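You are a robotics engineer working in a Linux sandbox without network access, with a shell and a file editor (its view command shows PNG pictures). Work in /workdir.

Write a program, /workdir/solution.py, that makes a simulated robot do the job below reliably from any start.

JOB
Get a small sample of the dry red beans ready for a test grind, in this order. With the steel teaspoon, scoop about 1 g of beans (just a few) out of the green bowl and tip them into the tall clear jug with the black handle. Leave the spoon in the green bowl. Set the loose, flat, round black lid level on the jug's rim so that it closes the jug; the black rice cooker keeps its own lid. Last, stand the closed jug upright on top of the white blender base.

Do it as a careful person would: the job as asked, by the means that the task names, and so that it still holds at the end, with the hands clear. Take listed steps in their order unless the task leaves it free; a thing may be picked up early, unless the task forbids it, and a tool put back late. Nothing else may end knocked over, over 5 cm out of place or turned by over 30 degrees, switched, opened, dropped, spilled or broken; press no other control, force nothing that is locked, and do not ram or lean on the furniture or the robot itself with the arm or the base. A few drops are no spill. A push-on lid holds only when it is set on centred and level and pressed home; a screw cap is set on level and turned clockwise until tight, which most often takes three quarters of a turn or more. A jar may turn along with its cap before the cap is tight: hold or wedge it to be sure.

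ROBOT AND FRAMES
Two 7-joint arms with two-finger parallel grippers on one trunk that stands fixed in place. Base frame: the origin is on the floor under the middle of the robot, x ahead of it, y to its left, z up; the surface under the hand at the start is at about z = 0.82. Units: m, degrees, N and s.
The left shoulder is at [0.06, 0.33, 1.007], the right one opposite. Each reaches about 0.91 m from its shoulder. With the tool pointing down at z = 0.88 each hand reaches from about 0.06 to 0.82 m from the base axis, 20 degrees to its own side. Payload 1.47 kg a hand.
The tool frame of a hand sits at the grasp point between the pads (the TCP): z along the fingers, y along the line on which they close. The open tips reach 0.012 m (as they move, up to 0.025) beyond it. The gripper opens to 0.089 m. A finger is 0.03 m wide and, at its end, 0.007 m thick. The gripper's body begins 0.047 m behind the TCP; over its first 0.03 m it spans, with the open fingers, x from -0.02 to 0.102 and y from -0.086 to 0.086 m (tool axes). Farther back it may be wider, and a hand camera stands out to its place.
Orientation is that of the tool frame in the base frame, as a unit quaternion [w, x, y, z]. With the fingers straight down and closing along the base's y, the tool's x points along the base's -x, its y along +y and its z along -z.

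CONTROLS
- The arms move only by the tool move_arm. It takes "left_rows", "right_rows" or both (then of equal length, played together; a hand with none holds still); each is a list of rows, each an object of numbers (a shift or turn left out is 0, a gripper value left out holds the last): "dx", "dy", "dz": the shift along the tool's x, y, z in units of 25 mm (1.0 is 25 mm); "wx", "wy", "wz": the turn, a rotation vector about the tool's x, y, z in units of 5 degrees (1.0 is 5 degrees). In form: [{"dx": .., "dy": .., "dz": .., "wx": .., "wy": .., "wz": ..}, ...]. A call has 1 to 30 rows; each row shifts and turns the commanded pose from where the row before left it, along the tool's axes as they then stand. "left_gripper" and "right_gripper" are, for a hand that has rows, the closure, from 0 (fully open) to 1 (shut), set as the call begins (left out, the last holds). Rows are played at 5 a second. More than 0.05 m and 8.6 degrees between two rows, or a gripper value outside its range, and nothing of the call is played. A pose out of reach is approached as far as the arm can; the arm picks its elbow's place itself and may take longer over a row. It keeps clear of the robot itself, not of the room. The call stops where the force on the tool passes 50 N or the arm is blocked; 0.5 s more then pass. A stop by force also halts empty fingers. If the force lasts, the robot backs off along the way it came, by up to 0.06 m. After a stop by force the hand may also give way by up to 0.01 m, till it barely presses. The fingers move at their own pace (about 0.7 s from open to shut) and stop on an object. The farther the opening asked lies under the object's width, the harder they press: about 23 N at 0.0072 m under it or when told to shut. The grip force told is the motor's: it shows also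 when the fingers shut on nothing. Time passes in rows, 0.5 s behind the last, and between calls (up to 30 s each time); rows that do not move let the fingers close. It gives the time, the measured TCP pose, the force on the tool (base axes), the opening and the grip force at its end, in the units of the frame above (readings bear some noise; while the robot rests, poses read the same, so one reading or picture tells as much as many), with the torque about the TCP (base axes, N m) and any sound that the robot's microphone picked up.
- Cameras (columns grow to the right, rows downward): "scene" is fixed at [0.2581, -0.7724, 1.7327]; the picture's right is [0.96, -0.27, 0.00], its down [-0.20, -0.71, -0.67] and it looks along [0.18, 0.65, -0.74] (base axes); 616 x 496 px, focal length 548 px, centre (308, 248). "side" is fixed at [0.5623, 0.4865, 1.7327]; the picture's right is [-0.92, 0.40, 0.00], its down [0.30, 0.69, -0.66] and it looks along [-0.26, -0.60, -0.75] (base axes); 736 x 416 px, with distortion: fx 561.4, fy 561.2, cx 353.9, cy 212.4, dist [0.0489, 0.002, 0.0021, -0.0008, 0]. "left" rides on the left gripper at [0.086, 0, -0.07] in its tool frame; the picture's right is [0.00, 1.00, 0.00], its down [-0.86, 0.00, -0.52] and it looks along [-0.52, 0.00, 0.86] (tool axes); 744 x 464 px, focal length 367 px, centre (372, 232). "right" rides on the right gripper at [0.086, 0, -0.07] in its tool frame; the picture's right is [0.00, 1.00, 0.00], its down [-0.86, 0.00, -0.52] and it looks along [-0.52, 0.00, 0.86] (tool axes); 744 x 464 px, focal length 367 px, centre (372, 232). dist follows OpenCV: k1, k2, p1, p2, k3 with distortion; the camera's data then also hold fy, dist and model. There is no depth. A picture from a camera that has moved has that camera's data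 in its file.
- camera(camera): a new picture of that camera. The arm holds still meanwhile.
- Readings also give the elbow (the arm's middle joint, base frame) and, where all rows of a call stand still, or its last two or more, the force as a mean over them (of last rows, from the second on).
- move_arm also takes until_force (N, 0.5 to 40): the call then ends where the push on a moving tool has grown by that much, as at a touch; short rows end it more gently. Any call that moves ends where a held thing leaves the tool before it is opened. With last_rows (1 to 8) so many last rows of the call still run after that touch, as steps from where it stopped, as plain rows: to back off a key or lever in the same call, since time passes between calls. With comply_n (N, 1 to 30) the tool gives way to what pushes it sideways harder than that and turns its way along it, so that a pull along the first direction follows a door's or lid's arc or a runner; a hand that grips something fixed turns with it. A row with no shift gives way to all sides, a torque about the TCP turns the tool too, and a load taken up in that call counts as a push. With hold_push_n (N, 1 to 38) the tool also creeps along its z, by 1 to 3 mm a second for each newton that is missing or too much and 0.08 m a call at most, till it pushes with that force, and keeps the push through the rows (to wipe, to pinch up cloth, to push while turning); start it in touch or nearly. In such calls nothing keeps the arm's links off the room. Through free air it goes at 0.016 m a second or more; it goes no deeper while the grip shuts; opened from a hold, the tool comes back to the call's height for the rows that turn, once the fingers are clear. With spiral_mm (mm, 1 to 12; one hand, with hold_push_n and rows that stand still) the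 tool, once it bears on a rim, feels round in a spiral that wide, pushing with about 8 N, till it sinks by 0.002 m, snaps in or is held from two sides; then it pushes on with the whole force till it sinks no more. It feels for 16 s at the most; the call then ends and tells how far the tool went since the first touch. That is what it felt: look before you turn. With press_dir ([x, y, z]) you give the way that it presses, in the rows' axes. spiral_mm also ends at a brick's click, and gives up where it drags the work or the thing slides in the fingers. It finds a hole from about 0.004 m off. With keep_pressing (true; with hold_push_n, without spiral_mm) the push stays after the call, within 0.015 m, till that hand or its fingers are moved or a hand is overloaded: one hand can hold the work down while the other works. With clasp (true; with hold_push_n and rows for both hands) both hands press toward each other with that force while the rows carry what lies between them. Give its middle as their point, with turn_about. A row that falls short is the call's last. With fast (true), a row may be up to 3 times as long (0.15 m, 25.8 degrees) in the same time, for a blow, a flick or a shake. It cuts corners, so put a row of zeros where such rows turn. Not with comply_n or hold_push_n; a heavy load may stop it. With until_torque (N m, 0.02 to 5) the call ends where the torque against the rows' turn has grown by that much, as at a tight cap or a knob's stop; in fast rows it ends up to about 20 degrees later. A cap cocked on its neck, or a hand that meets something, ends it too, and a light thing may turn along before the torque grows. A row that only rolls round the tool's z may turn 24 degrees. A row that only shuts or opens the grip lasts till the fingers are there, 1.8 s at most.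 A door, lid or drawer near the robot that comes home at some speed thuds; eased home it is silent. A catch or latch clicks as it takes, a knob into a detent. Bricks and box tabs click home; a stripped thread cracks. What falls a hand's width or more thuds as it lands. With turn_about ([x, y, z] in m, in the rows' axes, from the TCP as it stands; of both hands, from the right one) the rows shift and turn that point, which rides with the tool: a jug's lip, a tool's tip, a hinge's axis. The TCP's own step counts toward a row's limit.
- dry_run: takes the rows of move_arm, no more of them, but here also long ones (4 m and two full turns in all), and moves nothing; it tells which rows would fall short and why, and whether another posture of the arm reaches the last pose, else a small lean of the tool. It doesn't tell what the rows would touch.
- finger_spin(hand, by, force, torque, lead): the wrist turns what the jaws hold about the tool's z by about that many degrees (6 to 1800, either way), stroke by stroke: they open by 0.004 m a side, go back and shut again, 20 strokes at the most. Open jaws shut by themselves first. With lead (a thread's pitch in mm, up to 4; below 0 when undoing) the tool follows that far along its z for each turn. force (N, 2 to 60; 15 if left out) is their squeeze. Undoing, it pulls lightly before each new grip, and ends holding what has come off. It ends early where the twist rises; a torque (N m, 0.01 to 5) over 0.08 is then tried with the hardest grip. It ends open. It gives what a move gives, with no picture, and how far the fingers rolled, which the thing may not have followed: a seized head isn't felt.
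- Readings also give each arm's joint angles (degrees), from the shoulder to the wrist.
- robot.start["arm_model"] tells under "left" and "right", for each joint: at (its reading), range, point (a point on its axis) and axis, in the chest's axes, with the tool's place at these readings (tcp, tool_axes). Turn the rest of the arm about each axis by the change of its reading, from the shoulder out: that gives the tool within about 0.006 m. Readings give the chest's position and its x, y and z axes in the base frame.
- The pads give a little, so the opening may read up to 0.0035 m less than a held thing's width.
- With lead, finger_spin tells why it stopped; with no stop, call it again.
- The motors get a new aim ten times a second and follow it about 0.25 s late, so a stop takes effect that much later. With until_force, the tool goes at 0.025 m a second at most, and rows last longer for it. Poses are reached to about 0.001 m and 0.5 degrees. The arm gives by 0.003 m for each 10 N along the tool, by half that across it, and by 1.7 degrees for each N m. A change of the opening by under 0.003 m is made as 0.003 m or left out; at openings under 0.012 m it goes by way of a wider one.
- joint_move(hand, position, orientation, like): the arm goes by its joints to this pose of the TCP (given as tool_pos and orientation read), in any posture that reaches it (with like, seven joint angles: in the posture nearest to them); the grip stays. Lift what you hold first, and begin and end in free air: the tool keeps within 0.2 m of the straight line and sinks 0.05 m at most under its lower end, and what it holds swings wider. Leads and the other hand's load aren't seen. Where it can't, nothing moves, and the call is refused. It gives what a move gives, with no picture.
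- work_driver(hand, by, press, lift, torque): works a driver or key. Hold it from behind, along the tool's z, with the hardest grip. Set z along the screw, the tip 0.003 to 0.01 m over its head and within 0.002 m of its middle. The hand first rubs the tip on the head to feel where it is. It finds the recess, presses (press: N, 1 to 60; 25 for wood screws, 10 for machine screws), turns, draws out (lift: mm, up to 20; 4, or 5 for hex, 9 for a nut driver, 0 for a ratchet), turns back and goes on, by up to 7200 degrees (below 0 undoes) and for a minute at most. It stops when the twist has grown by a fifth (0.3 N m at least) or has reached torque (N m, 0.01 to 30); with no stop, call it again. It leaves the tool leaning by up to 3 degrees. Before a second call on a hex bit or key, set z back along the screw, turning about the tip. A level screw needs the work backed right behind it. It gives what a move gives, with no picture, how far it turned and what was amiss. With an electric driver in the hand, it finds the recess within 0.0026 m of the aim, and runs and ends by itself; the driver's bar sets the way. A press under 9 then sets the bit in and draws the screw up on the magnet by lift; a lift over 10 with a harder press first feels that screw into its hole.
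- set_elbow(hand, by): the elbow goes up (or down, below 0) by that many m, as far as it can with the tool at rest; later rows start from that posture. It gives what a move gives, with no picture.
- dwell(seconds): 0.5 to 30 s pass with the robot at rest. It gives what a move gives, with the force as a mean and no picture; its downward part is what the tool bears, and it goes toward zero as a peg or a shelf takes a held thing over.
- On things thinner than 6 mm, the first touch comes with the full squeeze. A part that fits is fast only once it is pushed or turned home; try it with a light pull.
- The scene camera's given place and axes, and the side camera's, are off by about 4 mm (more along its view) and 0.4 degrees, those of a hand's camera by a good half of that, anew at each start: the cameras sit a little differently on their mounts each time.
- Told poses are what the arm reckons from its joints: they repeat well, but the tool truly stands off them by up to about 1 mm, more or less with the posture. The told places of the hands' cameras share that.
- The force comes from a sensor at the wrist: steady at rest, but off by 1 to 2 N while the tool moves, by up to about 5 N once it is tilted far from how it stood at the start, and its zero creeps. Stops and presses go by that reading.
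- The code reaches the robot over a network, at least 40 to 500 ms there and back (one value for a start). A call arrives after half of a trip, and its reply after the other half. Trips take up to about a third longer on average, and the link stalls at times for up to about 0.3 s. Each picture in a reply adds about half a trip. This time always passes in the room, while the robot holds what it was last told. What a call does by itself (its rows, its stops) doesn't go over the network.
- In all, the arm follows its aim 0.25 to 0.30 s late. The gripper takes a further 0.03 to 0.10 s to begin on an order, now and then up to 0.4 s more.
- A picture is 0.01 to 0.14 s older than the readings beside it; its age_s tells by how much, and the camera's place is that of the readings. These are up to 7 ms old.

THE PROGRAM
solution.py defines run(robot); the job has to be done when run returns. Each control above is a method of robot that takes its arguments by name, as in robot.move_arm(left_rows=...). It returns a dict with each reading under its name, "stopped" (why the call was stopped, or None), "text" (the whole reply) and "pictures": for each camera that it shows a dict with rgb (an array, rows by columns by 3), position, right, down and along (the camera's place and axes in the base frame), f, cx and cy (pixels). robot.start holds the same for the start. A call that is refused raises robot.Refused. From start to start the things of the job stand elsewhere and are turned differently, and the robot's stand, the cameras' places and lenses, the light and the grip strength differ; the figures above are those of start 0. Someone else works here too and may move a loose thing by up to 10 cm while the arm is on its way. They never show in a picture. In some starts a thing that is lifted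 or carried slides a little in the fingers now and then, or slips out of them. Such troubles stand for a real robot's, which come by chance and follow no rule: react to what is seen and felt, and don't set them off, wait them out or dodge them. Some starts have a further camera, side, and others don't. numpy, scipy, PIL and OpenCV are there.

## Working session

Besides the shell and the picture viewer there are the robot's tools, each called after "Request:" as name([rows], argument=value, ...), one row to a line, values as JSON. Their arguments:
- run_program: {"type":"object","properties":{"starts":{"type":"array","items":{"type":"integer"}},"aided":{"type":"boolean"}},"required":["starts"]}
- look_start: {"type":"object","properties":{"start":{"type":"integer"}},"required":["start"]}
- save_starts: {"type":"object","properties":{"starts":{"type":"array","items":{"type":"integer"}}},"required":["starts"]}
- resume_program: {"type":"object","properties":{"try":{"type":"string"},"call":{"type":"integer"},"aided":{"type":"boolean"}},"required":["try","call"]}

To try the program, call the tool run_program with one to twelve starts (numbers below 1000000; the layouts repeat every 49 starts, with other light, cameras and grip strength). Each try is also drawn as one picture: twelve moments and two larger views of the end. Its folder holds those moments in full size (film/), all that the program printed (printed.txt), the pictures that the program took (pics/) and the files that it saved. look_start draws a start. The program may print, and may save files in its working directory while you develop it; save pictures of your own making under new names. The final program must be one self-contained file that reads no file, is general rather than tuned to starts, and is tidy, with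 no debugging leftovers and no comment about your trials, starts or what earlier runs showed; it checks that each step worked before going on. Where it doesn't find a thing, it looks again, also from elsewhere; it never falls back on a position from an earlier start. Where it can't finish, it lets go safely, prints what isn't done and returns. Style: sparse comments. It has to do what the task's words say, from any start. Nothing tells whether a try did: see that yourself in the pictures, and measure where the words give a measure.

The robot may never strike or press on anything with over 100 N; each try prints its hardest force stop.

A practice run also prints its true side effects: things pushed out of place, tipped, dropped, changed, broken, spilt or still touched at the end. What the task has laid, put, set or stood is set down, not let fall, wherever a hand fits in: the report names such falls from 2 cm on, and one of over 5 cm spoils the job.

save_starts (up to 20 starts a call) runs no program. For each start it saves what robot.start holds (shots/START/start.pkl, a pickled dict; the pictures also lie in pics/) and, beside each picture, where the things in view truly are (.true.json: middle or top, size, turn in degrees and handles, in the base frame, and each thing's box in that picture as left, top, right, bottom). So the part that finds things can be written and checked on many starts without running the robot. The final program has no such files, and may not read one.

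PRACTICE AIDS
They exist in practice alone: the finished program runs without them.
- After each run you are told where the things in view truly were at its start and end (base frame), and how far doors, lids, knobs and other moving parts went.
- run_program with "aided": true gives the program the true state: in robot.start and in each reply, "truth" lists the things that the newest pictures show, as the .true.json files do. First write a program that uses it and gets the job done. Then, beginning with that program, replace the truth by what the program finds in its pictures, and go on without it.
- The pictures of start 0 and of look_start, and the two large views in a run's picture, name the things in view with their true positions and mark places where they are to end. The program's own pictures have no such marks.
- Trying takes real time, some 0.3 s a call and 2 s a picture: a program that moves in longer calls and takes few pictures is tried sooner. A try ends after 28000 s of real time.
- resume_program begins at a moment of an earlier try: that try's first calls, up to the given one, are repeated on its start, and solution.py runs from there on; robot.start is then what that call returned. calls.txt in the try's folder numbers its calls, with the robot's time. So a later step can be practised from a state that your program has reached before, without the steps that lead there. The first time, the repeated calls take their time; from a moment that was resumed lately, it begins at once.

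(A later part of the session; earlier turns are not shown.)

View /workdir/runs/033_start1077/film.png

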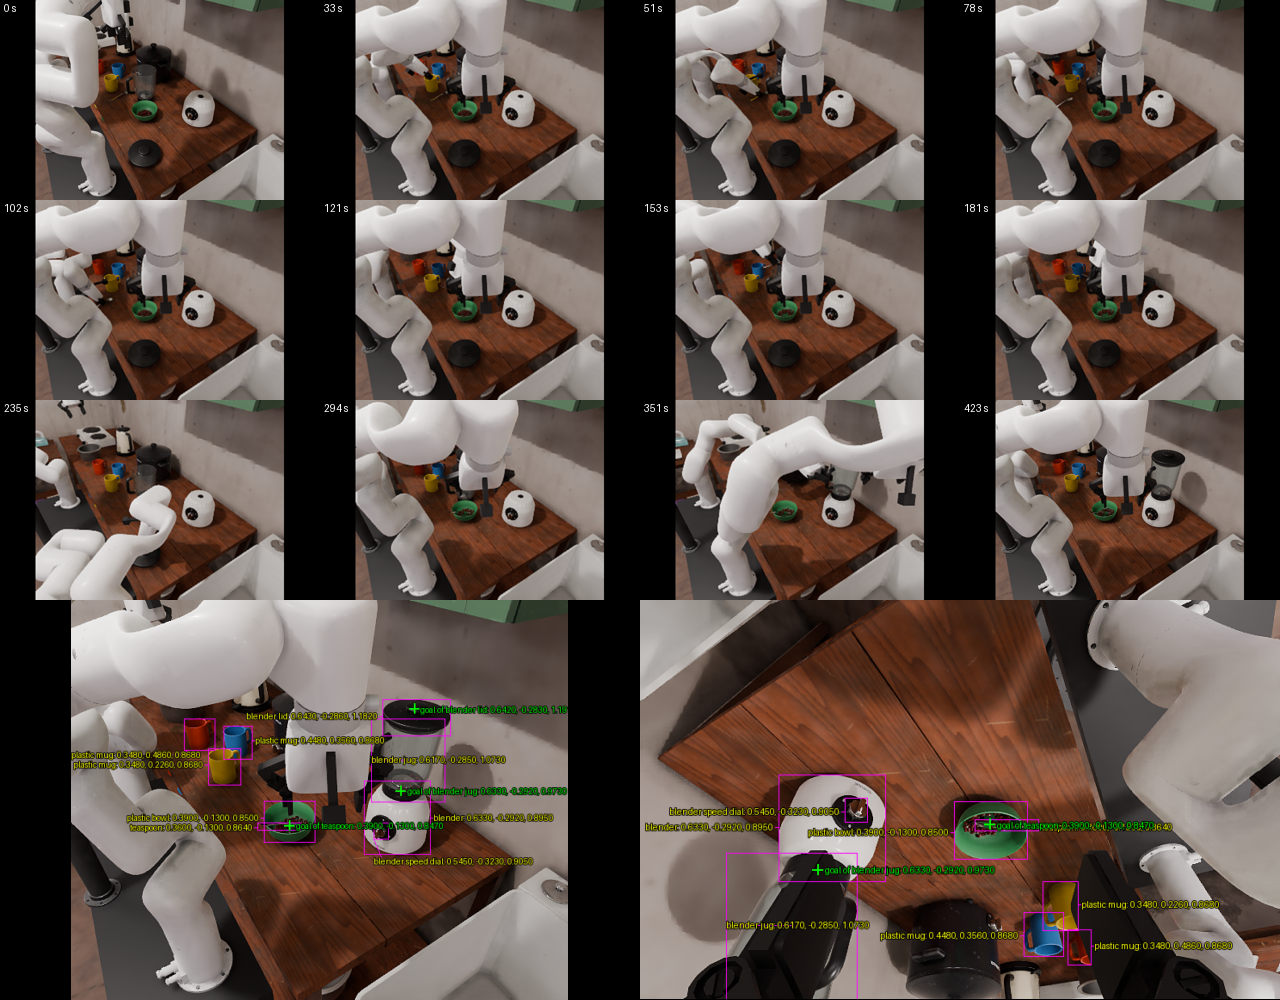

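```bash
cd /workdir; sed -n 270,316p runs/033_start1077/log.txt | cut -c1-260 | sed -e 's/ q=\[[^]]*\]//'; grep -n "def hanging_jug" -A32 src/e_find.py src/d_see.py | cut -d- -f3- | cut -c1-200
```

```text
  [159] 309.4 move_ l n=1 {'left_gripper': 1.0} p=[0.3612, 0.0173, 0.9671] z=[0.08, -0.98, -0.18] w=0.0189/20.0 F=[1.38, -0.21, 0.31] T=[0.16, 0.08, -0.1]  
  [160] camera left
  [161] 313.2 move_ l n=11  p=[0.3603, 0.0176, 1.0071] z=[0.08, -0.98, -0.18] w=0.0191/19.8 F=[0.5, -0.2, -8.0] T=[0.19, 0.88, -0.18]  
  [162] camera left
  [163] camera right
   held closed jug f=0.71 s=0.00 shift=[-1.1, -2.4, 2.0] turn=[0.7, 0.8, 2.9] at=[0.4697, 0.0111, 0.8619] ypr=[-179.7, 0.7, 0.6] true=[0.443, 0.011, 0.961] -180.0 tilt=1 z=[0.857, 1.066]
  [164] 316.7 move_ r n=4  p=[0.3158, -0.5053, 1.2581] z=[0.45, 0.3, -0.84] w=0.0888/0.0 F=[0.2, 0.1, -0.7] T=[-0.01, -0.03, 0.01]  
  [165] camera left
  [166] camera right
   note base [0.6372, -0.2909] 0 f=0.79 s=1.00 doubt=6.0 moved=1.5 err=[4.2, 1.1]
   best carry the jug to the base (0.19, 0) 0.7
  [167] 321.3 move_ l n=10  p=[0.3626, 0.0168, 1.1562] z=[0.07, -0.98, -0.19] w=0.0196/19.8 F=[0.2, -0.3, -8.1] T=[0.17, 0.84, -0.14]  
  [168] camera left
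  [169] camera right
   note base [0.6373, -0.2908] 0 f=0.78 s=1.00 doubt=6.1 moved=0.1 err=[4.3, 1.2]
  [170] camera right
   held closed jug f=0.70 s=0.00 shift=[11.2, 1.7, -6.5] turn=[-1.5, -4.5, -2.5] at=[0.4597, 0.0094, 1.0034] ypr=[177.8, -4.3, -1.2] true=[0.442, 0.01, 1.107] -180.0 tilt=5 z=[0.994, 1.219]
  [171] 325.8 move_ l n=2  p=[0.3611, 0.0163, 1.1557] z=[0.12, -0.98, -0.16] w=0.0196/19.3 F=[0.4, -0.2, -7.8] T=[0.16, 0.88, -0.15]  
  [172] 332.1 move_ l n=23  p=[0.5295, -0.2828, 1.154] z=[0.13, -0.98, -0.16] w=0.0207/19.9 F=[0.1, -0.7, -7.9] T=[0.22, 0.87, -0.1]  
   best look closer ('right', -120, 0.44) 0.56
  [173] 334.7 move_ r n=4  p=[0.4715, -0.5754, 1.2782] z=[0.27, 0.46, -0.84] w=0.0888/0.0 F=[0.2, 0.2, -0.9] T=[0.01, -0.02, 0.02]  
  [174] camera right
   note base [0.6359, -0.2894] 0 f=0.76 s=0.82 doubt=6.0 moved=2.0 err=[2.9, 2.6]
  [175] camera left
  [176] camera right
   held closed jug f=0.63 s=0.00 shift=[9.5, -1.1, -4.3] turn=[-1.9, -3.6, -1.8] at=[0.6286, -0.2875, 1.0053] ypr=[178.7, -3.7, -1.9] true=[0.612, -0.29, 1.109] -179.0 tilt=4 z=[0.998, 1.22]
  [177] 338.4 move_ l n=2 {'until_force': 4} p=[0.5271, -0.282, 1.1425] z=[0.17, -0.98, -0.13] w=0.0207/20.1 F=[0.4, -0.4, -8.1] T=[0.13, 0.87, -0.15]  
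  [178] camera left
  [179] camera right
   held closed jug f=0.64 s=0.00 shift=[1.2, -4.6, -1.3] turn=[-0.8, -0.2, 1.5] at=[0.6342, -0.2827, 0.9985] ypr=[-178.0, -0.3, -1.3] true=[0.611, -0.284, 1.101] -175.0 tilt=3 z=[0.994, 1.208]
  [180] 342.2 move_ l n=2 {'until_force': 4} p=[0.5279, -0.2835, 1.1255] z=[0.14, -0.99, -0.09] w=0.0207/19.6 F=[0.2, -0.3, -7.9] T=[0.17, 0.89, -0.13]  
  [181] 343.7 dwell l n=0 {'seconds': 0.6} p=[0.5279, -0.2837, 1.1263] z=[0.14, -0.99, -0.09] w=0.0207/19.9 F=[0.35, -0.39, -7.94] T=[0.15, 0.89, -0.16]  
  [182] 346.5 move_ l n=20 {'until_force': 2} p=[0.5271, -0.2837, 1.1118] z=[0.14, -0.99, -0.09] w=0.0207/19.6 F=[-0.4, 0.0, -4.7] T=[0.07, 0.72, -0.15]  stopped in row 10 (left hand): the force on the tool changed by as much 
  [183] 348.1 dwell l n=0 {'seconds': 0.6} p=[0.5271, -0.2835, 1.1118] z=[0.14, -0.99, -0.09] w=0.0207/20.3 F=[-0.65, -0.06, -4.3] T=[0.06, 0.71, -0.15]  
  [184] 349.2 move_ l n=1  p=[0.5268, -0.2835, 1.1116] z=[0.14, -0.99, -0.09] w=0.0207/19.3 F=[-0.4, -0.3, -3.0] T=[0.05, 0.65, -0.19]  
  [185] 350.7 dwell l n=0 {'seconds': 0.6} p=[0.5263, -0.2835, 1.1116] z=[0.14, -0.99, -0.09] w=0.0207/20.1 F=[-1.11, -0.21, -1.88] T=[0.06, 0.66, -0.18]  
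  [186] 351.8 move_ l n=1  p=[0.5258, -0.2836, 1.1111] z=[0.14, -0.99, -0.08] w=0.0205/19.8 F=[-1.6, -0.2, -1.0] T=[0.06, 0.66, -0.17]  
  [187] 353.3 dwell l n=0 {'seconds': 0.6} p=[0.5259, -0.2835, 1.1111] z=[0.14, -0.99, -0.08] w=0.0205/19.7 F=[-1.59, -0.07, -0.99] T=[0.08, 0.65, -0.19]  
  [188] 354.4 move_ l n=1  p=[0.5248, -0.2835, 1.1107] z=[0.14, -0.99, -0.08] w=0.0205/19.9 F=[-2.0, 0.0, -0.1] T=[0.03, 0.64, -0.18]  
  [189] 355.9 dwell l n=0 {'seconds': 0.6} p=[0.5248, -0.2835, 1.1107] z=[0.14, -0.99, -0.08] w=0.0205/19.7 F=[-2.07, -0.06, 0.08] T=[0.07, 0.63, -0.18]  
  [190] 357.0 move_ l n=1  p=[0.5246, -0.2827, 1.1102] z=[0.14, -0.99, -0.08] w=0.02/19.7 F=[-2.0, -0.4, 0.4] T=[0.07, 0.63, -0.19]  
  [191] 358.6 dwell l n=0 {'seconds': 0.6} p=[0.5246, -0.2826, 1.1102] z=[0.14, -0.99, -0.08] w=0.02/20.1 F=[-2.07, -0.29, 0.3] T=[0.09, 0.63, -0.18]  
  [192] 359.7 move_ l n=1  p=[0.5231, -0.2836, 1.1094] z=[0.14, -0.99, -0.08] w=0.0196/20.1 F=[-2.2, -0.3, 0.5] T=[0.03, 0.6, -0.18]  
  [193] 361.2 dwell l n=0 {'seconds': 0.6} p=[0.5233, -0.2835, 1.1095] z=[0.14, -0.99, -0.08] w=0.0196/20.2 F=[-2.35, -0.29, 0.54] T=[0.03, 0.62, -0.17]  
  [194] 362.3 move_ l n=1  p=[0.5227, -0.2827, 1.1089] z=[0.14, -0.99, -0.08] w=0.0196/20.1 F=[-2.2, -0.3, 0.8] T=[0.03, 0.59, -0.19]  
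  [195] 363.8 dwell l n=0 {'seconds': 0.6} p=[0.5227, -0.2827, 1.1089] z=[0.14, -0.99, -0.08] w=0.0196/20.2 F=[-2.3, -0.28, 0.82] T=[0.03, 0.59, -0.18]  
  [196] 364.9 move_ l n=1  p=[0.522, -0.2832, 1.1083] z=[0.14, -0.99, -0.08] w=0.0196/20.2 F=[-2.8, 0.0, 0.9] T=[-0.03, 0.54, -0.13]  
src/d_see.py:227:def hanging_jug(name, pose, pictures, screens):
    """Fit a jug that hangs by its handle; if it is not as it was, try the ways in which it can swing between the pads."""
    def fitted(start, edges=EDGES[name]):
        return fit(edges, start, pictures, (0.002, 0.002, 0.005, 0.08, 0.1, 0.1), (0.02, 0.012, 0.007, 0.004, 0.002, 0.001), screens, pivot)

    def true_edges(eye):  # from close by, only the handle's outline is true to its model
        return [("black", *handle_edges(eye))] if np.linalg.norm(eye - HANDLE_TOP) < 0.16 else EDGES[name](eye)

    pivot, closing = HANDLE_TOP - 0.02 * UP, pictures[0].tool[1][:, 1]
    best = fitted(pose)
    if best[1] < 0.5:
        swung = [turn(closing, nod) @ pose[1] @ turn(UP, twist) for nod in range(-45, 46, 15) for twist in range(-60, 61, 20)]
        fits = [fitted((pose[0] + (pose[1] - r) @ pivot, r)) for r in swung]
        best = fitted(max(fits, key=lambda f: f[1] * np.sqrt(f[2]))[0])
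    finer = fitted(best[0], true_edges)
    return finer[0] if finer[1] > 0.5 and finer[2] > 0.55 else best[0], best[1]


def slipped(slips):
    """The spoon against how it was pinched, for rows of slide along its handle, nod and roll."""
    slide, nod, roll = slips.T
    r = Rotation.from_rotvec(np.outer(nod, [0, 1, 0]), degrees=True) * Rotation.from_rotvec(np.outer(roll, SPOON_STEM), degrees=True)
    return SPOON_PINCH - r.apply(SPOON_PINCH - np.outer(slide, SPOON_STEM)), r.as_matrix()


def spoon_slip(picture, pinched):
    """The slide, nod and roll that lay the spoon's bowl on its outline in a picture; None if that is not clear."""
    (_, points, normals), = spoon_edges(pinched[1].T @ (picture.eye - pinched[0]))
    points, normals = points[points[:, 0] > 0.026], normals[points[:, 0] > 0.026]
    best, steps = np.array([-0.009, 8.0, 0.0]), np.array([0.002, 4.0, 8.0])
    for counts, gap in (((7, 6, 3), 0.001), ((2, 2, 2), 0.0006), ((2, 2, 2), 0.0004), ((2, 2, 2), 0.0003)):
        tries = best + steps * box(*[range(-n, n + 1) for n in counts])
        p, r = slipped(tries)
```

```bash
cd /workdir; cat src/a_geom.py src/b_plan.py
```

```text
"""Spoon a few beans into the blender jug, close the jug and stand it on the blender base."""
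import contextlib
import functools

import cv2
import numpy as np
from scipy import ndimage
from scipy.optimize import least_squares
from scipy.spatial.transform import Rotation

HANDS = ("left", "right")
UP = np.array([0.0, 0.0, 1.0])
TABLE = 0.82
CUPBOARD_DEPTH, CUPBOARD_UNDERSIDE = 0.32, 1.42
SAFE_HEIGHT = TABLE + 0.27
CAMERA_AT, CAMERA_TILT = np.array([0.086, 0.0, -0.07]), 31.1
CAMERA_AXES = np.array([[0.0, -0.8563, -0.5165], [1.0, 0.0, 0.0], [0.0, -0.5165, 0.8563]])

# Sizes in m. Round things are rings of (radius, height); the spoon is (length, half width, height) as it lies.
BOWL_R, BOWL_H = 0.0695, 0.0607
BOWL_SHAPE = [(0.036, 0.0), (0.057, 0.02), (0.062, 0.03), (0.065, 0.04), (BOWL_R, BOWL_H)]
JUGS, JUG_R, JUG_H = ("jug", "closed jug"), 0.069, 0.205
RIM, CONE, COLLAR = (0.0683, JUG_H), (0.029, 0.028), (0.05, 0.0)
HANDLE_R, HANDLE_BAR, HANDLE_TOP = 0.108, 0.0081, np.array([0.108, 0.0, 0.163])
HANDLE_LINE = [(0.078, 0.182), (0.095, 0.18), (0.105, 0.173), (HANDLE_R, 0.162), (HANDLE_R, 0.105), (0.103, 0.093), (0.075, 0.079)]
JUG_POSTS = [(0, JUG_R, 0.1, JUG_H), (0, 0.06, 0, 0.1), (HANDLE_R, 0.009, 0.085, 0.188), (0.078, 0.01, 0.068, 0.191), (0.094, 0.01, 0.075, 0.191)]
LID_R, LID_H, KNOB_R, LID_SEAT = 0.0733, 0.039, 0.026, 0.193
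LID_SHAPE = [(0.0625, 0.0), (LID_R, 0.013), (LID_R, 0.0205), (KNOB_R, LID_H)]
BASE_R, BASE_H, DRIVE = 0.085, 0.150, (0.014, 0.15)
BASE_SHAPE = [(0.0843, 0.012), (0.082, 0.06), (0.065, 0.14), (0.055, BASE_H)]
SPOON_SHAPE = [(-0.069, 0.002, 0.004), (-0.065, 0.0045, 0.003), (-0.05, 0.0048, 0.002), (-0.02, 0.0036, 0.006), (0.018, 0.0021, 0.0115),
               (0.024, 0.0028, 0.0115), (0.028, 0.008, 0.0105), (0.035, 0.0128, 0.009), (0.044, 0.0145, 0.0085),
               (0.054, 0.013, 0.0085), (0.063, 0.009, 0.0085), (0.069, 0.003, 0.0085)]
SPOON_TIP, SPOON_HOLLOW, SPOON_PINCH = np.array([[0.069, 0.0, 0.0075], [0.048, 0.0, 0.0085], [-0.01, 0.0, 0.0074]])
SPOON_STEM = np.array([0.99, 0.0, 0.143])
BEAN = np.array([0.012, 0.0066])
MUGS, MUG_R, MUG_H = ("yellow", "blue", "red"), 0.039, 0.095
MUG_HANDLE = [(0.048, 0.078), (0.068, 0.072), (0.073, 0.055), (0.066, 0.035), (0.048, 0.025)]
COOKER_R, COOKER_H = 0.12, 0.20
COOKER_SHAPE = [(COOKER_R, 0.015), (COOKER_R, 0.185)]


class Trouble(Exception):
    """A step did not work out."""


class Blocked(Trouble):
    """As things stand, a step has no clear way."""


# ---------------------------------------------------------------- geometry

def unit(v):
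    v = np.asarray(v, float)
    return v / np.linalg.norm(v)


def turn(axis, degrees):
    return Rotation.from_rotvec(unit(axis) * np.radians(degrees)).as_matrix()


def heading(degrees):
    a = np.radians(degrees)
    return np.stack([np.cos(a), np.sin(a), np.zeros_like(a)], -1)


def bearing(v):
    return float(np.degrees(np.arctan2(v[1], v[0])))


def wrap(degrees):
    return (degrees + 180) % 360 - 180


def at(xy, height):
    return np.array([xy[0], xy[1], TABLE + height])


def attitude(yaw, pitch=0.0, roll=0.0):
    """Axes with x toward yaw, dipped by pitch and rolled about itself."""
    return turn(UP, yaw) @ turn([0, 1, 0], pitch) @ turn([1, 0, 0], roll)


def pointing(yaw, lean=0.0):
    """Fingers down, the camera on the side of yaw, the fingers swung by lean toward yaw."""
    return attitude(yaw, -lean) @ np.diag([1.0, -1.0, -1.0])


def viewpoint(eye, target):
    """The tool's pose that has its camera at the eye, looking at the target."""
    back = eye - target
    r = pointing(bearing(back), CAMERA_TILT - np.degrees(np.arctan2(np.hypot(*back[:2]), back[2])))
    return eye - r @ CAMERA_AT, r


def tilt(pose):
    return float(np.degrees(np.arccos(min(pose[1][2, 2], 1.0))))


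def angle_between(a, b):
    return float(np.degrees(Rotation.from_matrix(a.T @ b).magnitude()))


def subdivide(poses, step, degrees):
    out = [poses[0]]
    for (p0, r0), (p1, r1) in zip(poses, poses[1:]):
        w = Rotation.from_matrix(r0.T @ r1).as_rotvec()
        n = int(max(np.linalg.norm(p1 - p0) / step, np.degrees(np.linalg.norm(w)) / degrees) - 1e-6) + 1
        out += [(p0 + t * (p1 - p0), r0 @ Rotation.from_rotvec(t * w).as_matrix()) for t in np.arange(1, n + 1) / n]
    return out


def finger_tip(opening):
    return 0.025 - 1.65 * opening ** 2


def compose(a, b):
    return a[0] + a[1] @ b[0], a[1] @ b[1]


def inverse(pose):
    return -pose[1].T @ pose[0], pose[1].T


def moved_balls(pose, balls):
    balls = np.asarray(balls)
    return np.c_[pose[0] + balls[:, :3] @ pose[1].T, balls[:, 3]]


def raised(pose, height):
    return pose[0] + height * UP, pose[1]


def backed(pose, distance):
    return pose[0] - distance * pose[1][:, 2], pose[1]


# ---------------------------------------------------------------- arm model and collisions

class Chain:
    """Kinematics of one arm, for many postures at once."""

    def __init__(self, model, chest):
        self.zero = np.radians(model["at"])
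        self.low, self.high = np.radians(model["range"]).T
        self.low[5] = 0.0  # a wrist bent back brings the camera near the forearm
        self.points = np.array(model["point"]) + chest
        self.axes = np.array([unit(a) for a in model["axis"]])
        self.cross = np.array([np.cross(np.eye(3), a) for a in self.axes])
        self.tcp = np.array(model["tcp"]) + chest
        self.tool = Rotation.from_matrix(np.array(model["tool_axes"]).T).as_matrix()

    def forward(self, q):
        n = len(q)
        rot, shift = np.tile(np.eye(3), (n, 1, 1)), np.zeros((n, 3))
        points, axes = np.empty((n, 7, 3)), np.empty((n, 7, 3))
        for i, k in enumerate(self.cross):
            points[:, i], axes[:, i] = rot @ self.points[i] + shift, rot @ self.axes[i]
            a = (q[:, i] - self.zero[i])[:, None, None]
            rot = rot @ (np.eye(3) + np.sin(a) * k + (1 - np.cos(a)) * (k @ k))
            shift = points[:, i] - rot @ self.points[i]
        return rot @ self.tcp + shift, rot @ self.tool, points, axes

    def path(self, postures):
        """The tool's poses along straight joint moves."""
        parts = [np.linspace(a, b, 2 + int(np.abs(b - a).max() / 0.28))[1:] for a, b in zip(postures, postures[1:])]
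        return list(zip(*self.forward(np.concatenate([postures[:1]] + parts))[:2]))

    def solve(self, q, pose, steps):
        """Least-motion steps toward a pose, as the arm itself takes them."""
        for _ in range(steps):
            tcp, rot, points, axes = self.forward(q)
            miss = np.c_[pose[0] - tcp, 0.3 * Rotation.from_matrix(pose[1] @ rot.transpose(0, 2, 1)).as_rotvec()]
            jac = np.concatenate([np.cross(axes, tcp[:, None] - points), 0.3 * axes], 2)
            dq = (jac @ np.linalg.solve(jac.transpose(0, 2, 1) @ jac + 1e-5 * np.eye(6), miss[..., None]))[..., 0]
            q = np.clip(q + dq / np.maximum(1, np.abs(dq).max(1, keepdims=True) / 0.4), self.low, self.high)
        return q, np.linalg.norm(miss, axis=1)

    def balls(self, q):
        """Balls round the links (4 of the upper arm, 3 of the elbow, 8 of forearm and wrist), and the tool's pose."""
        tcp, rot, points, axes = self.forward(q)
        shoulder, upper, elbow, wrist = points[:, 0], points[:, 2], points[:, 3], points[:, 4]
        fore = wrist + axes[:, 4] * np.sum((elbow - wrist) * axes[:, 4], 1, keepdims=True)
        centres = [shoulder + t * (upper - shoulder) for t in (0.0, 0.3, 0.6, 0.9)]
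        centres += [elbow + 0.04 * axes[:, 3], elbow - 0.04 * axes[:, 3], fore]
        centres += [fore + t * (wrist - fore) for t in (0.25, 0.5, 0.75, 1.0)]
        centres += [wrist + 0.055 * axes[:, 5], wrist - 0.055 * axes[:, 5]]
        centres += [tcp - d * rot[:, :, 2] for d in (0.255, 0.21)]
        radii = [0.085, 0.075, 0.06, 0.055, 0.06, 0.06, 0.06, 0.055, 0.06, 0.07, 0.05, 0.042, 0.042, 0.045, 0.043]
        return np.stack(centres, 1), np.array(radii), tcp, rot


def hand_balls(opening):
    """Rows of x, y, z, radius in the tool frame; the first FINGER_BALLS are the fingers."""
    tip = 0.016 - 1.4 * opening ** 2
    sides = (-1, 1)
    balls = [(x, s * (opening / 2 + 0.006), tip - d, 0.008) for s in sides for x in (-0.008, 0.008) for d in (0, 0.016, 0.032)]
    for s in sides:
        balls += [(0, s * (0.02 + 0.5 * opening), -0.03 - 0.2 * opening, 0.015),
                  (0, s * (0.04 + 0.39 * opening), -0.047 - 0.25 * opening, 0.015),
                  (0.012, s * 0.04, -0.061, 0.014), (-0.012, s * 0.04, -0.061, 0.014),
                  (0, s * 0.025, -0.075, 0.029), (0, s * 0.022, -0.105, 0.033), (0, s * 0.013, -0.135, 0.038)]
    balls += [(0, 0, -0.074, 0.029), (-0.042, 0, -0.103, 0.026), (0.094, 0, -0.085, 0.022),
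              (0.066, 0, -0.106, 0.011), (0.048, 0, -0.12, 0.012), (0, 0, -0.168, 0.052)]
    return np.array(balls)


FINGER_BALLS = 12
AMPLE = 0.7


def post_gap(centres, radii, posts):
    """Least distance from each set of balls to upright cylinders."""
    if not len(posts):
        return np.ones(centres.shape[:-2])
    posts = np.asarray(posts, np.float32)
    c = centres[..., None, :].astype(np.float32)
    out = np.hypot(c[..., 0] - posts[:, 0], c[..., 1] - posts[:, 1]) - posts[:, 2]
    over = np.maximum(c[..., 2] - posts[:, 4], posts[:, 3] - c[..., 2])
    gap = np.hypot(np.maximum(out, 0), np.maximum(over, 0)) + np.minimum(np.maximum(out, over), 0)
    return (gap.min(-1) - radii).min(-1)


def cupboard_gap(centres, radii, wall):
    ahead, under = wall - CUPBOARD_DEPTH - centres[..., 0], CUPBOARD_UNDERSIDE - centres[..., 2]
    gap = np.hypot(np.maximum(ahead, 0), np.maximum(under, 0)) + np.minimum(np.maximum(ahead, under), 0)
    return (gap - radii).min(-1)


def ball_gap(a, ra, b, rb):
    square = np.sum(a * a, -1)[..., :, None] + np.sum(b * b, -1)[..., None, :] - 2 * a @ np.swapaxes(b, -1, -2)
    return (np.sqrt(np.maximum(square, 0)) - ra[:, None] - rb).min((-1, -2))


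def placed(balls, tcp, rot):
    return tcp[:, None] + balls[:, :3] @ rot.transpose(0, 2, 1)


class Planner:
    """Judges and finds postures and ways for one arm. Scores are margins: 1 is ample, under 0 a collision."""

    STAND = [[0.06, 0.33, 0.065, 0.7, 1.0], [0.06, -0.33, 0.065, 0.7, 1.0], [-0.02, 0.0, 0.035, 0.7, 2.0]]

    def __init__(self, chain, counter, other, opening, load, touch):
        self.chain, self.other, self.wall = chain, (other[:, :3], other[:, 3]), counter.wall
        things = counter.posts()
        self.posts = [p for posts in things.values() for p in posts]
        self.untouched = [p for name, posts in things.items() if name not in touch for p in posts]
        self.hand = hand_balls(opening)
        self.tips = np.r_[self.hand[:FINGER_BALLS], load]
        self.hand = self.hand[FINGER_BALLS:]
        self.on_table = "table" in touch

    def hand_gap(self, tcp, rot):
        body, tips = placed(self.hand, tcp, rot), placed(self.tips, tcp, rot)
        gaps = [post_gap(body, self.hand[:, 3], self.posts), post_gap(tips, self.tips[:, 3], self.untouched),
                (body[..., 2] - self.hand[:, 3]).min(-1) - TABLE]
        if not self.on_table:
            gaps.append((tips[..., 2] - self.tips[:, 3]).min(-1) - TABLE)
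        return np.min(gaps, 0)

    def hand_clearance(self, poses):
        poses = subdivide(poses, 0.015, 6)
        return float(self.hand_gap(np.array([p for p, _ in poses]), np.array([r for _, r in poses])).min())

    def arm_score(self, q, headroom=0.0):
        centres, radii, tcp, rot = self.chain.balls(q)
        coarse = np.r_[self.hand[[-1, -4, -5, -6]], [[0, 0, -0.09, 0.06], [0, 0, -0.04, 0.06]], self.tips[::3]]
        unladen = len(radii) + 6 + FINGER_BALLS // 3
        hand = placed(coarse, tcp, rot)
        far, far_r = np.concatenate([centres[:, 8:], hand], 1), np.r_[radii[8:], coarse[:, 3]]
        every, every_r = np.concatenate([centres, hand], 1), np.r_[radii, coarse[:, 3]]
        room = np.min([post_gap(centres[:, 2:], radii[2:], self.posts), cupboard_gap(every + np.reshape(headroom, (-1, 1, 1)) * UP, every_r, self.wall),
                       (self.wall - 0.02 - every[..., 0] - every_r)[:, :unladen].min(-1),
                       (centres[:, 4:10, 2] - radii[4:10]).min(-1) - 0.96,
                       (centres[:, 10:, 2] - radii[10:]).min(-1) - TABLE - 0.02], 0)
        robot = np.min([post_gap(far, far_r, self.STAND), post_gap(centres[:, 2:8], radii[2:8], self.STAND[2:]),
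                        ball_gap(far, far_r, centres[:, :3], radii[:3]) + 0.01,
                        ball_gap(hand, coarse[:, 3], centres[:, 3:9], radii[3:9]) + 0.01,
                        ball_gap(every, every_r, *self.other) - 0.02], 0)
        limits = np.degrees(np.minimum(q - self.chain.low, self.chain.high - q)).min(1)
        return np.min([room / 0.04, robot / 0.04, (limits - 4) / 16], 0)

    def follow(self, q, poses):
        """Postures after following poses by rows, and the worst score on the way."""
        worst = np.minimum(self.arm_score(q), 1.0)
        q = q.copy()
        for pose in subdivide(poses, 0.04, 9)[1:]:
            live = np.flatnonzero(worst > -1)
            if not len(live):
                break
            after, miss = self.chain.solve(q[live], pose, 4)
            jerk = np.degrees(np.abs(after - q[live])).max(1)
            worst[live] = np.min([worst[live], self.arm_score(after), (32 - jerk) / 12, 1.1 - miss / 0.001], 0)
            q[live] = after
        return q, worst

    def postures(self, pose, now, count=60):
        rng = np.random.default_rng(0)
        seeds = rng.uniform([-30, -60, -60, 30, -120, -20, -170], [120, 60, 60, 150, 120, 160, 170], (count, 7))
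        q, miss = self.chain.solve(np.r_[[now], np.radians(seeds)], pose, 24)
        q = q[miss < 5e-4]
        return q[self.arm_score(q) > 0] if len(q) else q

    def line_score(self, a, b, headroom, samples=16):
        """Score of straight joint moves from postures a to postures b, with that headroom midway."""
        a, b = np.broadcast_arrays(np.atleast_2d(a), np.atleast_2d(b))
        t = np.linspace(0, 1, samples)[:, None]
        q = (a[:, None] + t * (b - a)[:, None]).reshape(-1, 7)
        tcp, rot = self.chain.forward(q)[:2]
        score = np.minimum(self.arm_score(q, np.tile(headroom * (1 - np.abs(2 * t - 1)), (len(a), 1))), self.hand_gap(tcp, rot) / 0.04).reshape(-1, samples)
        # an end that is already tight may be left or reached, as long as the way only gets freer
        allowed = np.minimum(score[:, :1] + 3 * t.T, score[:, -1:] + 3 * (1 - t.T))
        score = np.where(score >= allowed - 0.02, np.maximum(score, 0.6), score)
        tcp = tcp.reshape(-1, samples, 3)
        stray = np.linalg.norm(tcp - tcp[:, :1] - t * (tcp[:, -1:] - tcp[:, :1]), axis=2).max(1)
        sag = np.minimum(tcp[:, 0, 2], tcp[:, -1, 2]) - tcp[..., 2].min(1)
        return np.min([score.min(1), 0.5 + (0.17 - stray) / 0.02, 0.5 + (0.035 - sag) / 0.01], 0)

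    def route(self, start, goal, refused, headroom=0.0):
        """Postures to pass on the way to goal, not beginning with one that was refused; or None."""
        fresh = lambda q: all(np.abs(q - old).max() > 0.3 for old in refused)
        if fresh(goal) and self.line_score(start, goal, headroom, 40)[0] >= 0.5:
            return [goal]
        rng = np.random.default_rng(len(refused))
        length = lambda a, b: np.abs(a - b).max(-1) + 0.3 * np.abs(a - b).mean(-1)
        for spread in (0.25, 0.5, 0.8):
            via = start + rng.uniform(0.1, 0.9, (400, 1)) * (goal - start) + rng.normal(0, spread, (400, 7))
            via = np.clip(via, self.chain.low, self.chain.high)
            tcp, rot = self.chain.forward(via)[:2]
            via = via[(self.arm_score(via) > 0.7) & (self.hand_gap(tcp, rot) > 0.05) & (tcp[:, 2] < 1.45)][:120]
            if not len(via):
                continue
            first, last = via[self.line_score(start, via, headroom) >= 0.5], via[self.line_score(via, goal, headroom) >= 0.5]
            first = list(filter(fresh, first))
            ways = [[v] for v in first if (v == last).all(1).any()]
            ways += [[a, b] for a in first[:15] for b in last[:15]]
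            ways.sort(key=lambda w: len(w) * 0.7 + sum(map(length, [start] + w, w + [goal])))
            for way in ways[:80]:
                if self.line_score([start] + way, way + [goal], headroom, 40).min() >= 0.45:
                    return way + [goal]
        return None


def follow_legs(legs, q):
    """The worst score of each posture over legs, which are pairs of a planner and poses."""
    worst = np.ones(len(q))
    for planner, poses in legs:
        live = worst > -1
        if live.any():
            q = q.copy()
            q[live], scores = planner.follow(q[live], poses)
            worst[live] = np.minimum(worst[live], scores)
    return worst


def best_posture(legs, now, spoilt=()):
    """The posture at the first pose from which the legs are best followed, and its score."""
    room = min(planner.hand_clearance(poses) for planner, poses in legs) / 0.015
    q = legs[0][0].postures(legs[0][1][0], now) if room > 0 else []
    q = np.array([one for one in q if all(np.abs(one - old).max() > 0.15 for old in spoilt)])
    if not len(q):
        return None, -1.0
    worst = follow_legs(legs, q)
    best = np.argmax(np.minimum(worst, 0.8) - 0.06 * np.abs(q - now).max(1) - 0.05 * np.abs(q[:, 2]) + (worst > 0))
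    return q[best], min(room, float(worst[best]))


def best_of(options, rate, what, least=0.0):
    """From pairs of a penalty and an option, the option whose score less its penalty is highest."""
    best, best_score = None, -np.inf
    for penalty, option in sorted(options, key=lambda pair: pair[0]):
        if AMPLE - penalty <= best_score:
            break
        score = min(rate(*option), AMPLE)
        if score > least and score - penalty > best_score:
            best, best_score = option, score - penalty
    if best is None:
        raise Blocked(f"no clear way to {what}")
    SAY('   best', what, best, round(best_score, 2))  #DEV
    return best
```

```bash
cd /workdir; cat src/d_see.py
```

```text
# ---------------------------------------------------------------- pictures

def ramp(value, zero, one):
    return np.clip((value - zero) / (one - zero), 0, 1)


def box(xs, ys, zs):
    return np.array([[x, y, z] for x in xs for y in ys for z in zs])


def finger_boxes(opening):
    tip, y = finger_tip(opening), opening / 2
    knuckle = box((-0.016, 0.016), (y + 0.002, y + 0.022), (tip - 0.06, tip - 0.038))
    one = [box((-0.015, 0.015), (y, y + 0.007), (tip - 0.045, tip)), box((-0.01, 0.01), (y, y + 0.0135), (tip - 0.05, tip - 0.008)),
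           np.r_[knuckle, box((-0.014, 0.014), (0.01, 0.054 + 0.39 * opening), (-0.05, -0.045))]]
    return [corners * [1, side, 1] for corners in one for side in (-1, 1)]


class Picture:
    """A hand camera's picture as maps of colour classes; what the fingers hide or the picture misses reads as NaN."""

    def __init__(self, data, opening, offset=np.zeros(3), balls=None):
        self.axes = Rotation.from_matrix(np.array([data["right"], data["down"], data["along"]]).T).as_matrix()
        tool = self.axes @ CAMERA_AXES.T
        self.tool = np.array(data["position"]) - tool @ CAMERA_AT, tool
        self.correct(offset)
        self.f, self.centre = data["f"], np.array([data["cx"], data["cy"]]) - 0.5
        self.opening, self.balls = opening, balls or {}
        rgb = cv2.GaussianBlur(np.asarray(data["rgb"], np.float32), (0, 0), 0.7)
        hidden = np.zeros(rgb.shape[:2], np.uint8)
        for corners in finger_boxes(opening):
            cv2.fillConvexPoly(hidden, cv2.convexHull(self.pixels(self.tool[0] + corners @ tool.T).astype(np.int32)), 1)
        hidden = cv2.dilate(hidden, np.ones((5, 5), np.uint8)) > 0
        self.maps = self.classes(rgb)
        unmasked = {"finger": 1 - ramp(self.maps["light"], 0.3, 0.9), "bare": self.maps["rgb"].copy()}
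        for image in self.maps.values():
            image[hidden] = np.nan
        self.maps.update(unmasked)

    def correct(self, offset):
        self.offset, self.eye = offset, self.tool[0] + self.tool[1] @ (CAMERA_AT + offset)

    @staticmethod
    def classes(rgb):
        r, g, b = np.moveaxis(rgb, 2, 0)
        warm, yellow = (r - g) / (r + g + 12), (g - b) / (g + b + 12)
        wood = (warm > 0.15) & (yellow > 0.05)
        scale = float(np.clip(np.median(r[wood]), 85, 200)) if wood.mean() > 0.05 else 120.0
        light, chroma = rgb.max(2) / scale, np.maximum(np.abs(warm), 0.7 * np.abs(yellow))
        grey = ramp(chroma, 0.19, 0.08)
        pale = (b + 0.5 * g) / scale
        slate = ramp(chroma, 0.17, 0.07) * ramp(light, 1.1, 0.7)
        glints = grey * cv2.morphologyEx(slate, cv2.MORPH_CLOSE, np.ones((13, 13)))
        return {"rgb": rgb / scale, "light": light, "grey": grey, "pale": pale, "wood": wood.astype(np.float32),
                "lines": ramp(cv2.morphologyEx(pale, cv2.MORPH_TOPHAT, np.ones((7, 7))), 0.03, 0.15),
                "black": ramp(np.ptp(rgb, axis=2) / scale, 0.22, 0.11) * ramp(light, 1.0, 0.6),
                "slate": np.maximum(slate, glints),
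                "white": ramp(chroma, 0.13, 0.07) * ramp(light, 0.55, 0.85),
                "green": ramp((g - np.maximum(r, b)) / (g + 20), 0.03, 0.13),
                "yellow": ramp(yellow - 1.4 * warm, 0.0, 0.12) * ramp(warm, -0.05, 0.0) * ramp(yellow, 0.1, 0.2),
                "blue": ramp((b - r) / (b + r + 20), 0.08, 0.2) * ramp((b - g) / (b + g + 20), 0, 0.05),
                "red": ramp(warm, 0.36, 0.44) * ramp(light, 0.4, 0.6)}

    def pixels(self, points):
        c = (points - self.eye) @ self.axes
        return np.where(c[..., 2:] > 0.005, self.centre + self.f * c[..., :2] / np.maximum(c[..., 2:], 0.005), -9e3).clip(-9e3, 9e3)

    def blur(self, point):
        """How far off a place on the counter may be when it is told from this picture."""
        ray = self.eye - point
        return 0.005 * (ray @ ray) / max(ray[2], 0.1)

    def read(self, name, points):
        image = self.maps[name]
        where = self.pixels(points).astype(np.float32).reshape(len(points), -1, 2)
        values = cv2.remap(image, where, None, cv2.INTER_LINEAR, borderValue=(np.nan,) * 4)
        return values.reshape(points.shape[:-1] + image.shape[2:])

    def edges(self, kind, points, normals, reach):
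        """For each point: how far along its normal the edge of that kind lies, and how clear it is (NaN: out of sight)."""
        pixel = (np.linalg.norm(points - self.eye, axis=1) / self.f)[:, None]
        spread = np.linspace(-1, 1, 41)
        offsets = spread * (reach + 1.5 * pixel)
        look = lambda name, shift: self.read(name, points[:, None] + (offsets + shift)[..., None] * normals[:, None])
        if kind == "ridge":
            wide = 0.0022 + 1.5 * pixel
            clear = response = (look("pale", 0) - np.maximum(look("pale", -wide), look("pale", wide))) / 0.12
        else:
            colours = "bare" if kind == "finger" else "rgb"
            jump = np.abs(look(colours, -pixel) - look(colours, pixel)).sum(2)
            clear = ramp(jump, 0.03, 0.15) * (3 * jump if kind == "any" else 1.5 * (look(kind, -2.2 * pixel) - look(kind, 2.2 * pixel)))
            response = np.clip(clear, 0, 0.7) * np.sqrt(jump)
        response = np.nan_to_num(response).clip(0) * (1 - 0.4 * spread ** 2)
        rows, best = np.arange(len(points)), response.argmax(1)
        near = np.abs(offsets - offsets[rows, best, None]) <= np.maximum(1.2 * pixel, 0.06 * reach)
        weight = near * (response - 0.6 * response.max(1, keepdims=True)).clip(0) + 1e-9
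        found = np.nan_to_num(clear[rows, best]).clip(0, 1)
        return (weight * offsets).sum(1) / weight.sum(1), np.where(np.isnan(clear[:, 20]), np.nan, found)


# ---------------------------------------------------------------- shapes: edges to expect, in a thing's own frame

def along_curve(points, tangents, eye):
    normals = np.cross(points - eye, tangents)
    return points, normals / np.linalg.norm(normals, axis=-1, keepdims=True)


def outline(profile, eye, count=60):
    """Silhouette of a round body given by rings of (radius, height)."""
    out = heading(np.arange(count) * 360.0 / count)
    radius, height = np.array(profile).T
    ring = np.argmax((radius - (out @ eye)[:, None]) / np.maximum(eye[2] - height, 1e-4), 1)
    return along_curve(radius[ring, None] * out + height[ring, None] * UP, np.cross(UP, out), eye)


def resampled(corners, count):
    corners = np.array(corners, float)
    length = np.r_[0, np.cumsum(np.linalg.norm(np.diff(corners, axis=0), axis=1))]
    points = np.stack([np.interp(np.linspace(0, length[-1], count + 1), length, c) for c in corners.T], 1)
    steps = np.diff(points, axis=0)
    return points[:-1] + steps / 2, steps / np.linalg.norm(steps, axis=1, keepdims=True)


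def handle_edges(eye):
    middle, tangents = resampled([(r, 0, z) for r, z in HANDLE_LINE], 30)
    rays = (middle - eye) / np.linalg.norm(middle - eye, axis=1, keepdims=True)
    middle, across = along_curve(middle, tangents, eye)
    use = np.abs(np.sum(rays * tangents, 1)) < 0.95
    normals = np.r_[across[use], -across[use]]
    return np.tile(middle[use], (2, 1)) + HANDLE_BAR * normals, normals


def spoon_edges(eye):
    x, half, z = np.array(SPOON_SHAPE).T
    points, normals = along_curve(*resampled(np.r_[np.c_[x, -half, z], np.c_[x, half, z][::-1], [[x[0], -half[0], z[0]]]], 110), eye)
    return [("grey", points + 0.00025 * normals, normals)]


def spoon_handle_edges(eye):
    (_, points, normals), = spoon_edges(eye)
    return [("any", points[points[:, 0] < 0.02], normals[points[:, 0] < 0.02])]


def finger_edges(opening, eye):
    tip, y = finger_tip(opening), opening / 2
    lines = [[(0.016, y + 0.007, tip - 0.03), (0.016, y + 0.007, tip - 0.004)], [(0.0153, y + 0.006, tip - 0.001), (0.0153, y + 0.003, tip - 0.001)],
             [(0.012, y, tip - 0.0004), (-0.01, y, tip - 0.0004)], [(-0.014, y, tip - 0.004), (-0.014, y, tip - 0.03)]]
    points, tangents = map(np.concatenate, zip(*[resampled(line, count) for line, count in zip(lines, (12, 5, 12, 12))]))
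    mirror = np.array([1, -1, 1])
    return [("finger", *along_curve(np.r_[points, points * mirror], np.r_[tangents, -tangents * mirror], eye))]


def jug_edges(eye, closed=False, handle=True):
    points, normals = outline([COLLAR], eye, 36)
    near = points[:, :2] @ unit(eye[:2]) > COLLAR[0] * ((0.1 if closed else 0.5) + 0.04 / np.hypot(*eye[:2]))
    edges = [("black", points[near], normals[near])] if near.any() else []
    if closed:
        edges += [("slate", *outline([(r, z + LID_SEAT) for r, z in LID_SHAPE], eye))]
    else:
        edges += [("ridge", *outline([RIM], eye, 72)), ("any", *outline([CONE], eye, 24))]
    return edges + [("black", *handle_edges(eye))] * handle


EDGES = {"bowl": lambda eye: [("green", *outline(BOWL_SHAPE, eye))],
         "lid": lambda eye: [("slate", *outline(LID_SHAPE, eye))],
         "base": lambda eye: [("white", *outline(BASE_SHAPE, eye, 48)), ("black", *outline([DRIVE], eye, 24))],
         "spoon": spoon_edges, "jug": jug_edges, "closed jug": lambda eye: jug_edges(eye, True),
         "cooker": lambda eye: [("black", *outline(COOKER_SHAPE, eye))],
         **{colour: lambda eye, c=colour: [(c, *outline([(MUG_R - 0.002, 0.003), (MUG_R, MUG_H)], eye, 40))] for colour in MUGS}}


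def screened(points, eye, posts, balls):
    """Which points the eye cannot see for upright cylinders or balls."""
    rays, hit = (eye - points)[:, None], np.zeros(len(points), bool)
    if len(posts):
        posts = np.asarray(posts)
        away = posts[:, :2] - points[:, None, :2]
        low, high = ((posts[:, k] - points[:, 2:]) / np.maximum(rays[..., 2], 1e-6) for k in (3, 4))
        t = np.sum(away * rays[..., :2], 2) / (np.sum(rays[..., :2] ** 2, 2) + 1e-9)
        t = np.minimum(np.maximum(t, low.clip(0)), high.clip(0, 1))
        hit |= ((np.linalg.norm(away - t[..., None] * rays[..., :2], axis=2) < posts[:, 2]) & (high > 0) & (low < 1)).any(1)
    if len(balls):
        away = balls[:, :3] - points[:, None]
        t = (np.sum(away * rays, 2) / np.sum(rays ** 2, 2)).clip(0, 1)
        hit |= (np.linalg.norm(away - t[..., None] * rays, axis=2) < balls[:, 3]).any(1)
    return hit


def fit(edges, pose, pictures, freedom, reaches, screens=None, pivot=np.zeros(3)):
    """Move a shape onto its edges in pictures. Freedom: how far it may shift, and turn about the pivot, in its own axes.

    Returns the pose, the share of its edges in sight that were found, and the share in sight.
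    """
    (p, r), freedom, moved = pose, np.array(freedom, float), np.zeros(6)
    for reach in reaches:
        rows = []
        for picture in pictures:
            for kind, points, normals in edges(r.T @ (picture.eye - p)):
                world = p + points @ r.T
                miss, clear = picture.edges(kind, world, normals @ r.T, reach)
                if screens:
                    clear[screened(world, picture.eye, *screens(picture))] = np.nan
                noise = 0.0003 + 0.0035 * np.linalg.norm(world - picture.eye, axis=1)
                rows.append(np.c_[normals, np.cross(points - pivot, normals), miss, clear, noise])
        rows = np.concatenate(rows)
        in_sight = ~np.isnan(rows[:, 7])
        if in_sight.sum() < 8:
            return (p, r), 0.0, 0.0
        slope, (miss, clear, noise), step = rows[in_sight, :6] * freedom, rows[in_sight, 6:].T, np.zeros(6)
        for scale in (1.0, 0.5, 0.25, 0.25):
            weight = 0.2 * clear / (1 + ((miss - slope @ step) / (scale * reach + 0.5 * noise)) ** 2) ** 2 / noise ** 2
            step = np.linalg.solve(slope.T * weight @ slope + np.eye(6), slope.T * weight @ miss - moved)
        moved += step
        twist = Rotation.from_rotvec((freedom * step)[3:]).as_matrix()
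        p, r = compose((p, r), ((freedom * step)[:3] + pivot - twist @ pivot, twist))
    found = (clear > 0.3) & (np.abs(miss - slope @ step) < 0.0004 + noise)
    return (p, r), float(found.mean()), float(in_sight.mean())


def camera_offset(picture):
    """How far a hand's camera sits off its told place, as the fingers in its picture tell, and how well they do."""
    (p, r), found, _ = fit(lambda eye: finger_edges(picture.opening, eye), picture.tool, [picture],
                           (0.003, 0.003, 0.003, 0, 0, 0), (0.006, 0.003, 0.0015, 0.0005, 0.0003))
    return picture.offset + r.T @ (picture.tool[0] - p), found


def hanging_jug(name, pose, pictures, screens):
    """Fit a jug that hangs by its handle; if it is not as it was, try the ways in which it can swing between the pads."""
    def fitted(start, edges=EDGES[name]):
        return fit(edges, start, pictures, (0.002, 0.002, 0.005, 0.08, 0.1, 0.1), (0.02, 0.012, 0.007, 0.004, 0.002, 0.001), screens, pivot)

    def true_edges(eye):  # from close by, only the handle's outline is true to its model
        return [("black", *handle_edges(eye))] if np.linalg.norm(eye - HANDLE_TOP) < 0.16 else EDGES[name](eye)

    pivot, closing = HANDLE_TOP - 0.02 * UP, pictures[0].tool[1][:, 1]
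    best = fitted(pose)
    if best[1] < 0.5:
        swung = [turn(closing, nod) @ pose[1] @ turn(UP, twist) for nod in range(-45, 46, 15) for twist in range(-60, 61, 20)]
        fits = [fitted((pose[0] + (pose[1] - r) @ pivot, r)) for r in swung]
        best = fitted(max(fits, key=lambda f: f[1] * np.sqrt(f[2]))[0])
    finer = fitted(best[0], true_edges)
    return finer[0] if finer[1] > 0.5 and finer[2] > 0.55 else best[0], best[1]


def slipped(slips):
    """The spoon against how it was pinched, for rows of slide along its handle, nod and roll."""
    slide, nod, roll = slips.T
    r = Rotation.from_rotvec(np.outer(nod, [0, 1, 0]), degrees=True) * Rotation.from_rotvec(np.outer(roll, SPOON_STEM), degrees=True)
    return SPOON_PINCH - r.apply(SPOON_PINCH - np.outer(slide, SPOON_STEM)), r.as_matrix()


def spoon_slip(picture, pinched):
    """The slide, nod and roll that lay the spoon's bowl on its outline in a picture; None if that is not clear."""
    (_, points, normals), = spoon_edges(pinched[1].T @ (picture.eye - pinched[0]))
    points, normals = points[points[:, 0] > 0.026], normals[points[:, 0] > 0.026]
    best, steps = np.array([-0.009, 8.0, 0.0]), np.array([0.002, 4.0, 8.0])
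    for counts, gap in (((7, 6, 3), 0.001), ((2, 2, 2), 0.0006), ((2, 2, 2), 0.0004), ((2, 2, 2), 0.0003)):
        tries = best + steps * box(*[range(-n, n + 1) for n in counts])
        p, r = slipped(tries)
        rings = [pinched[0] + (p[:, None] + (points + k * normals) @ r.transpose(0, 2, 1)) @ pinched[1].T for k in (-gap, gap, gap + 0.001)]
        across, beyond = np.abs(np.diff(np.log([picture.read("rgb", ring) + 0.1 for ring in rings]), axis=0)).sum(3)
        edge = across / (across + 2 * beyond + 0.1)  # the steel mirrors any colour, but outside it the picture is calm
        score = np.nansum(edge, 1) / (np.isfinite(edge).sum(1) + 4)
        best, steps = tries[score.argmax()], steps / 2
    SAY('   slip', (best * [1000, 1, 1]).round(1).tolist(), round(score.max(), 2))  #DEV
    return best if score.max() > 0.46 else None


def level_grid(xs, ys, height):
    return np.stack(np.meshgrid(xs, ys, [height], indexing="ij"), -1)[:, :, 0]


def beans_in_spoon(picture, spoon):
    """Count what has a bean's colour and outline; the beans' images in the steel are a deeper red and shapeless."""
    cell = 0.0004
    plane = level_grid(np.arange(0.016, 0.08, cell), np.arange(-0.02, 0.02, cell), 0.006)
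    rgb = np.nan_to_num(picture.read("rgb", spoon[0] + plane @ spoon[1].T))
    x, half, _ = np.array(SPOON_SHAPE).T
    inside = np.interp(plane[..., 0], x, half, right=0) - np.abs(plane[..., 1])
    rgb = rgb / (np.percentile(rgb[inside > 0, 1], 90) + 0.01)
    r, g, b = np.moveaxis(rgb, 2, 0)
    warm, hue = (r - g) / (r + g + 0.03), (g - b) / (np.abs(r - b) + 0.02)
    coloured = (ramp(warm, 0.1, 0.22) * ramp(warm, 0.7, 0.55) * ramp(g, 0.06, 0.12) * ramp(hue, 0.42, 0.3)).astype(np.float32)
    slopes = np.stack(np.gradient(np.log(rgb + 0.06), axis=(0, 1)), -1)
    rims = {a: cv2.dilate(ramp(np.abs(slopes @ heading(a)[:2]).sum(2), 0.1, 0.45), np.ones((2, 2))) for a in range(0, 180, 15)}
    span = level_grid(*[np.arange(-16, 17) * cell] * 2, 0)[..., :2]
    around = heading(np.arange(0, 360, 15))[:, :2]
    shapes, outlined = [], []
    for yaw in rims:
        axes = attitude(yaw)[:2, :2]
        shapes.append((np.linalg.norm(span @ axes / BEAN * 2, axis=2) < 1).astype(np.float32))
        spots, normals = np.round((around * BEAN / 2) @ axes.T / cell).astype(int), (around / BEAN) @ axes.T
        outlined.append(np.mean([np.roll(rims[round(bearing(n) / 15) % 12 * 15], -spot, (0, 1)) for spot, n in zip(spots, normals)], 0))
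    outlined = np.array(outlined) * ramp(inside, 0.0005, 0.0045)
    BEANMAP(coloured, rgb * 1.6)  #DEV
    for count in range(12):
        score = np.array([cv2.filter2D(coloured, -1, shape / shape.sum()) for shape in shapes]).clip(0) * outlined
        which, row, column = np.unravel_index(score.argmax(), score.shape)
        BEANMAP(score.max(), (which, row, column))  #DEV
        if score.max() < 0.56:
            break
        middle = np.zeros_like(coloured)
        middle[row, column] = 1
        coloured[cv2.filter2D(middle, -1, shapes[which]) > 0.5] = -0.5
    return count


def beans_show_in_jug(picture, jug):
    """Whether there is red round the cone on the jug's floor, as seen from above."""
    plane = level_grid(*[np.arange(-0.05, 0.05, 0.0005)] * 2, 0.028)
    r, g, b = np.moveaxis(np.nan_to_num(picture.read("rgb", jug + plane)), 2, 0)
    red = ((r - g) / (r + g + 0.05) > 0.12) & (g - b < 0.35 * (r - b)) & (np.linalg.norm(plane[..., :2], axis=2) < 0.047)
    BEANMAP(red, np.stack([r, g, b], 2))  #DEV
    return red.sum() * 0.0005 ** 2 > 0.2 * BEAN.prod()
```

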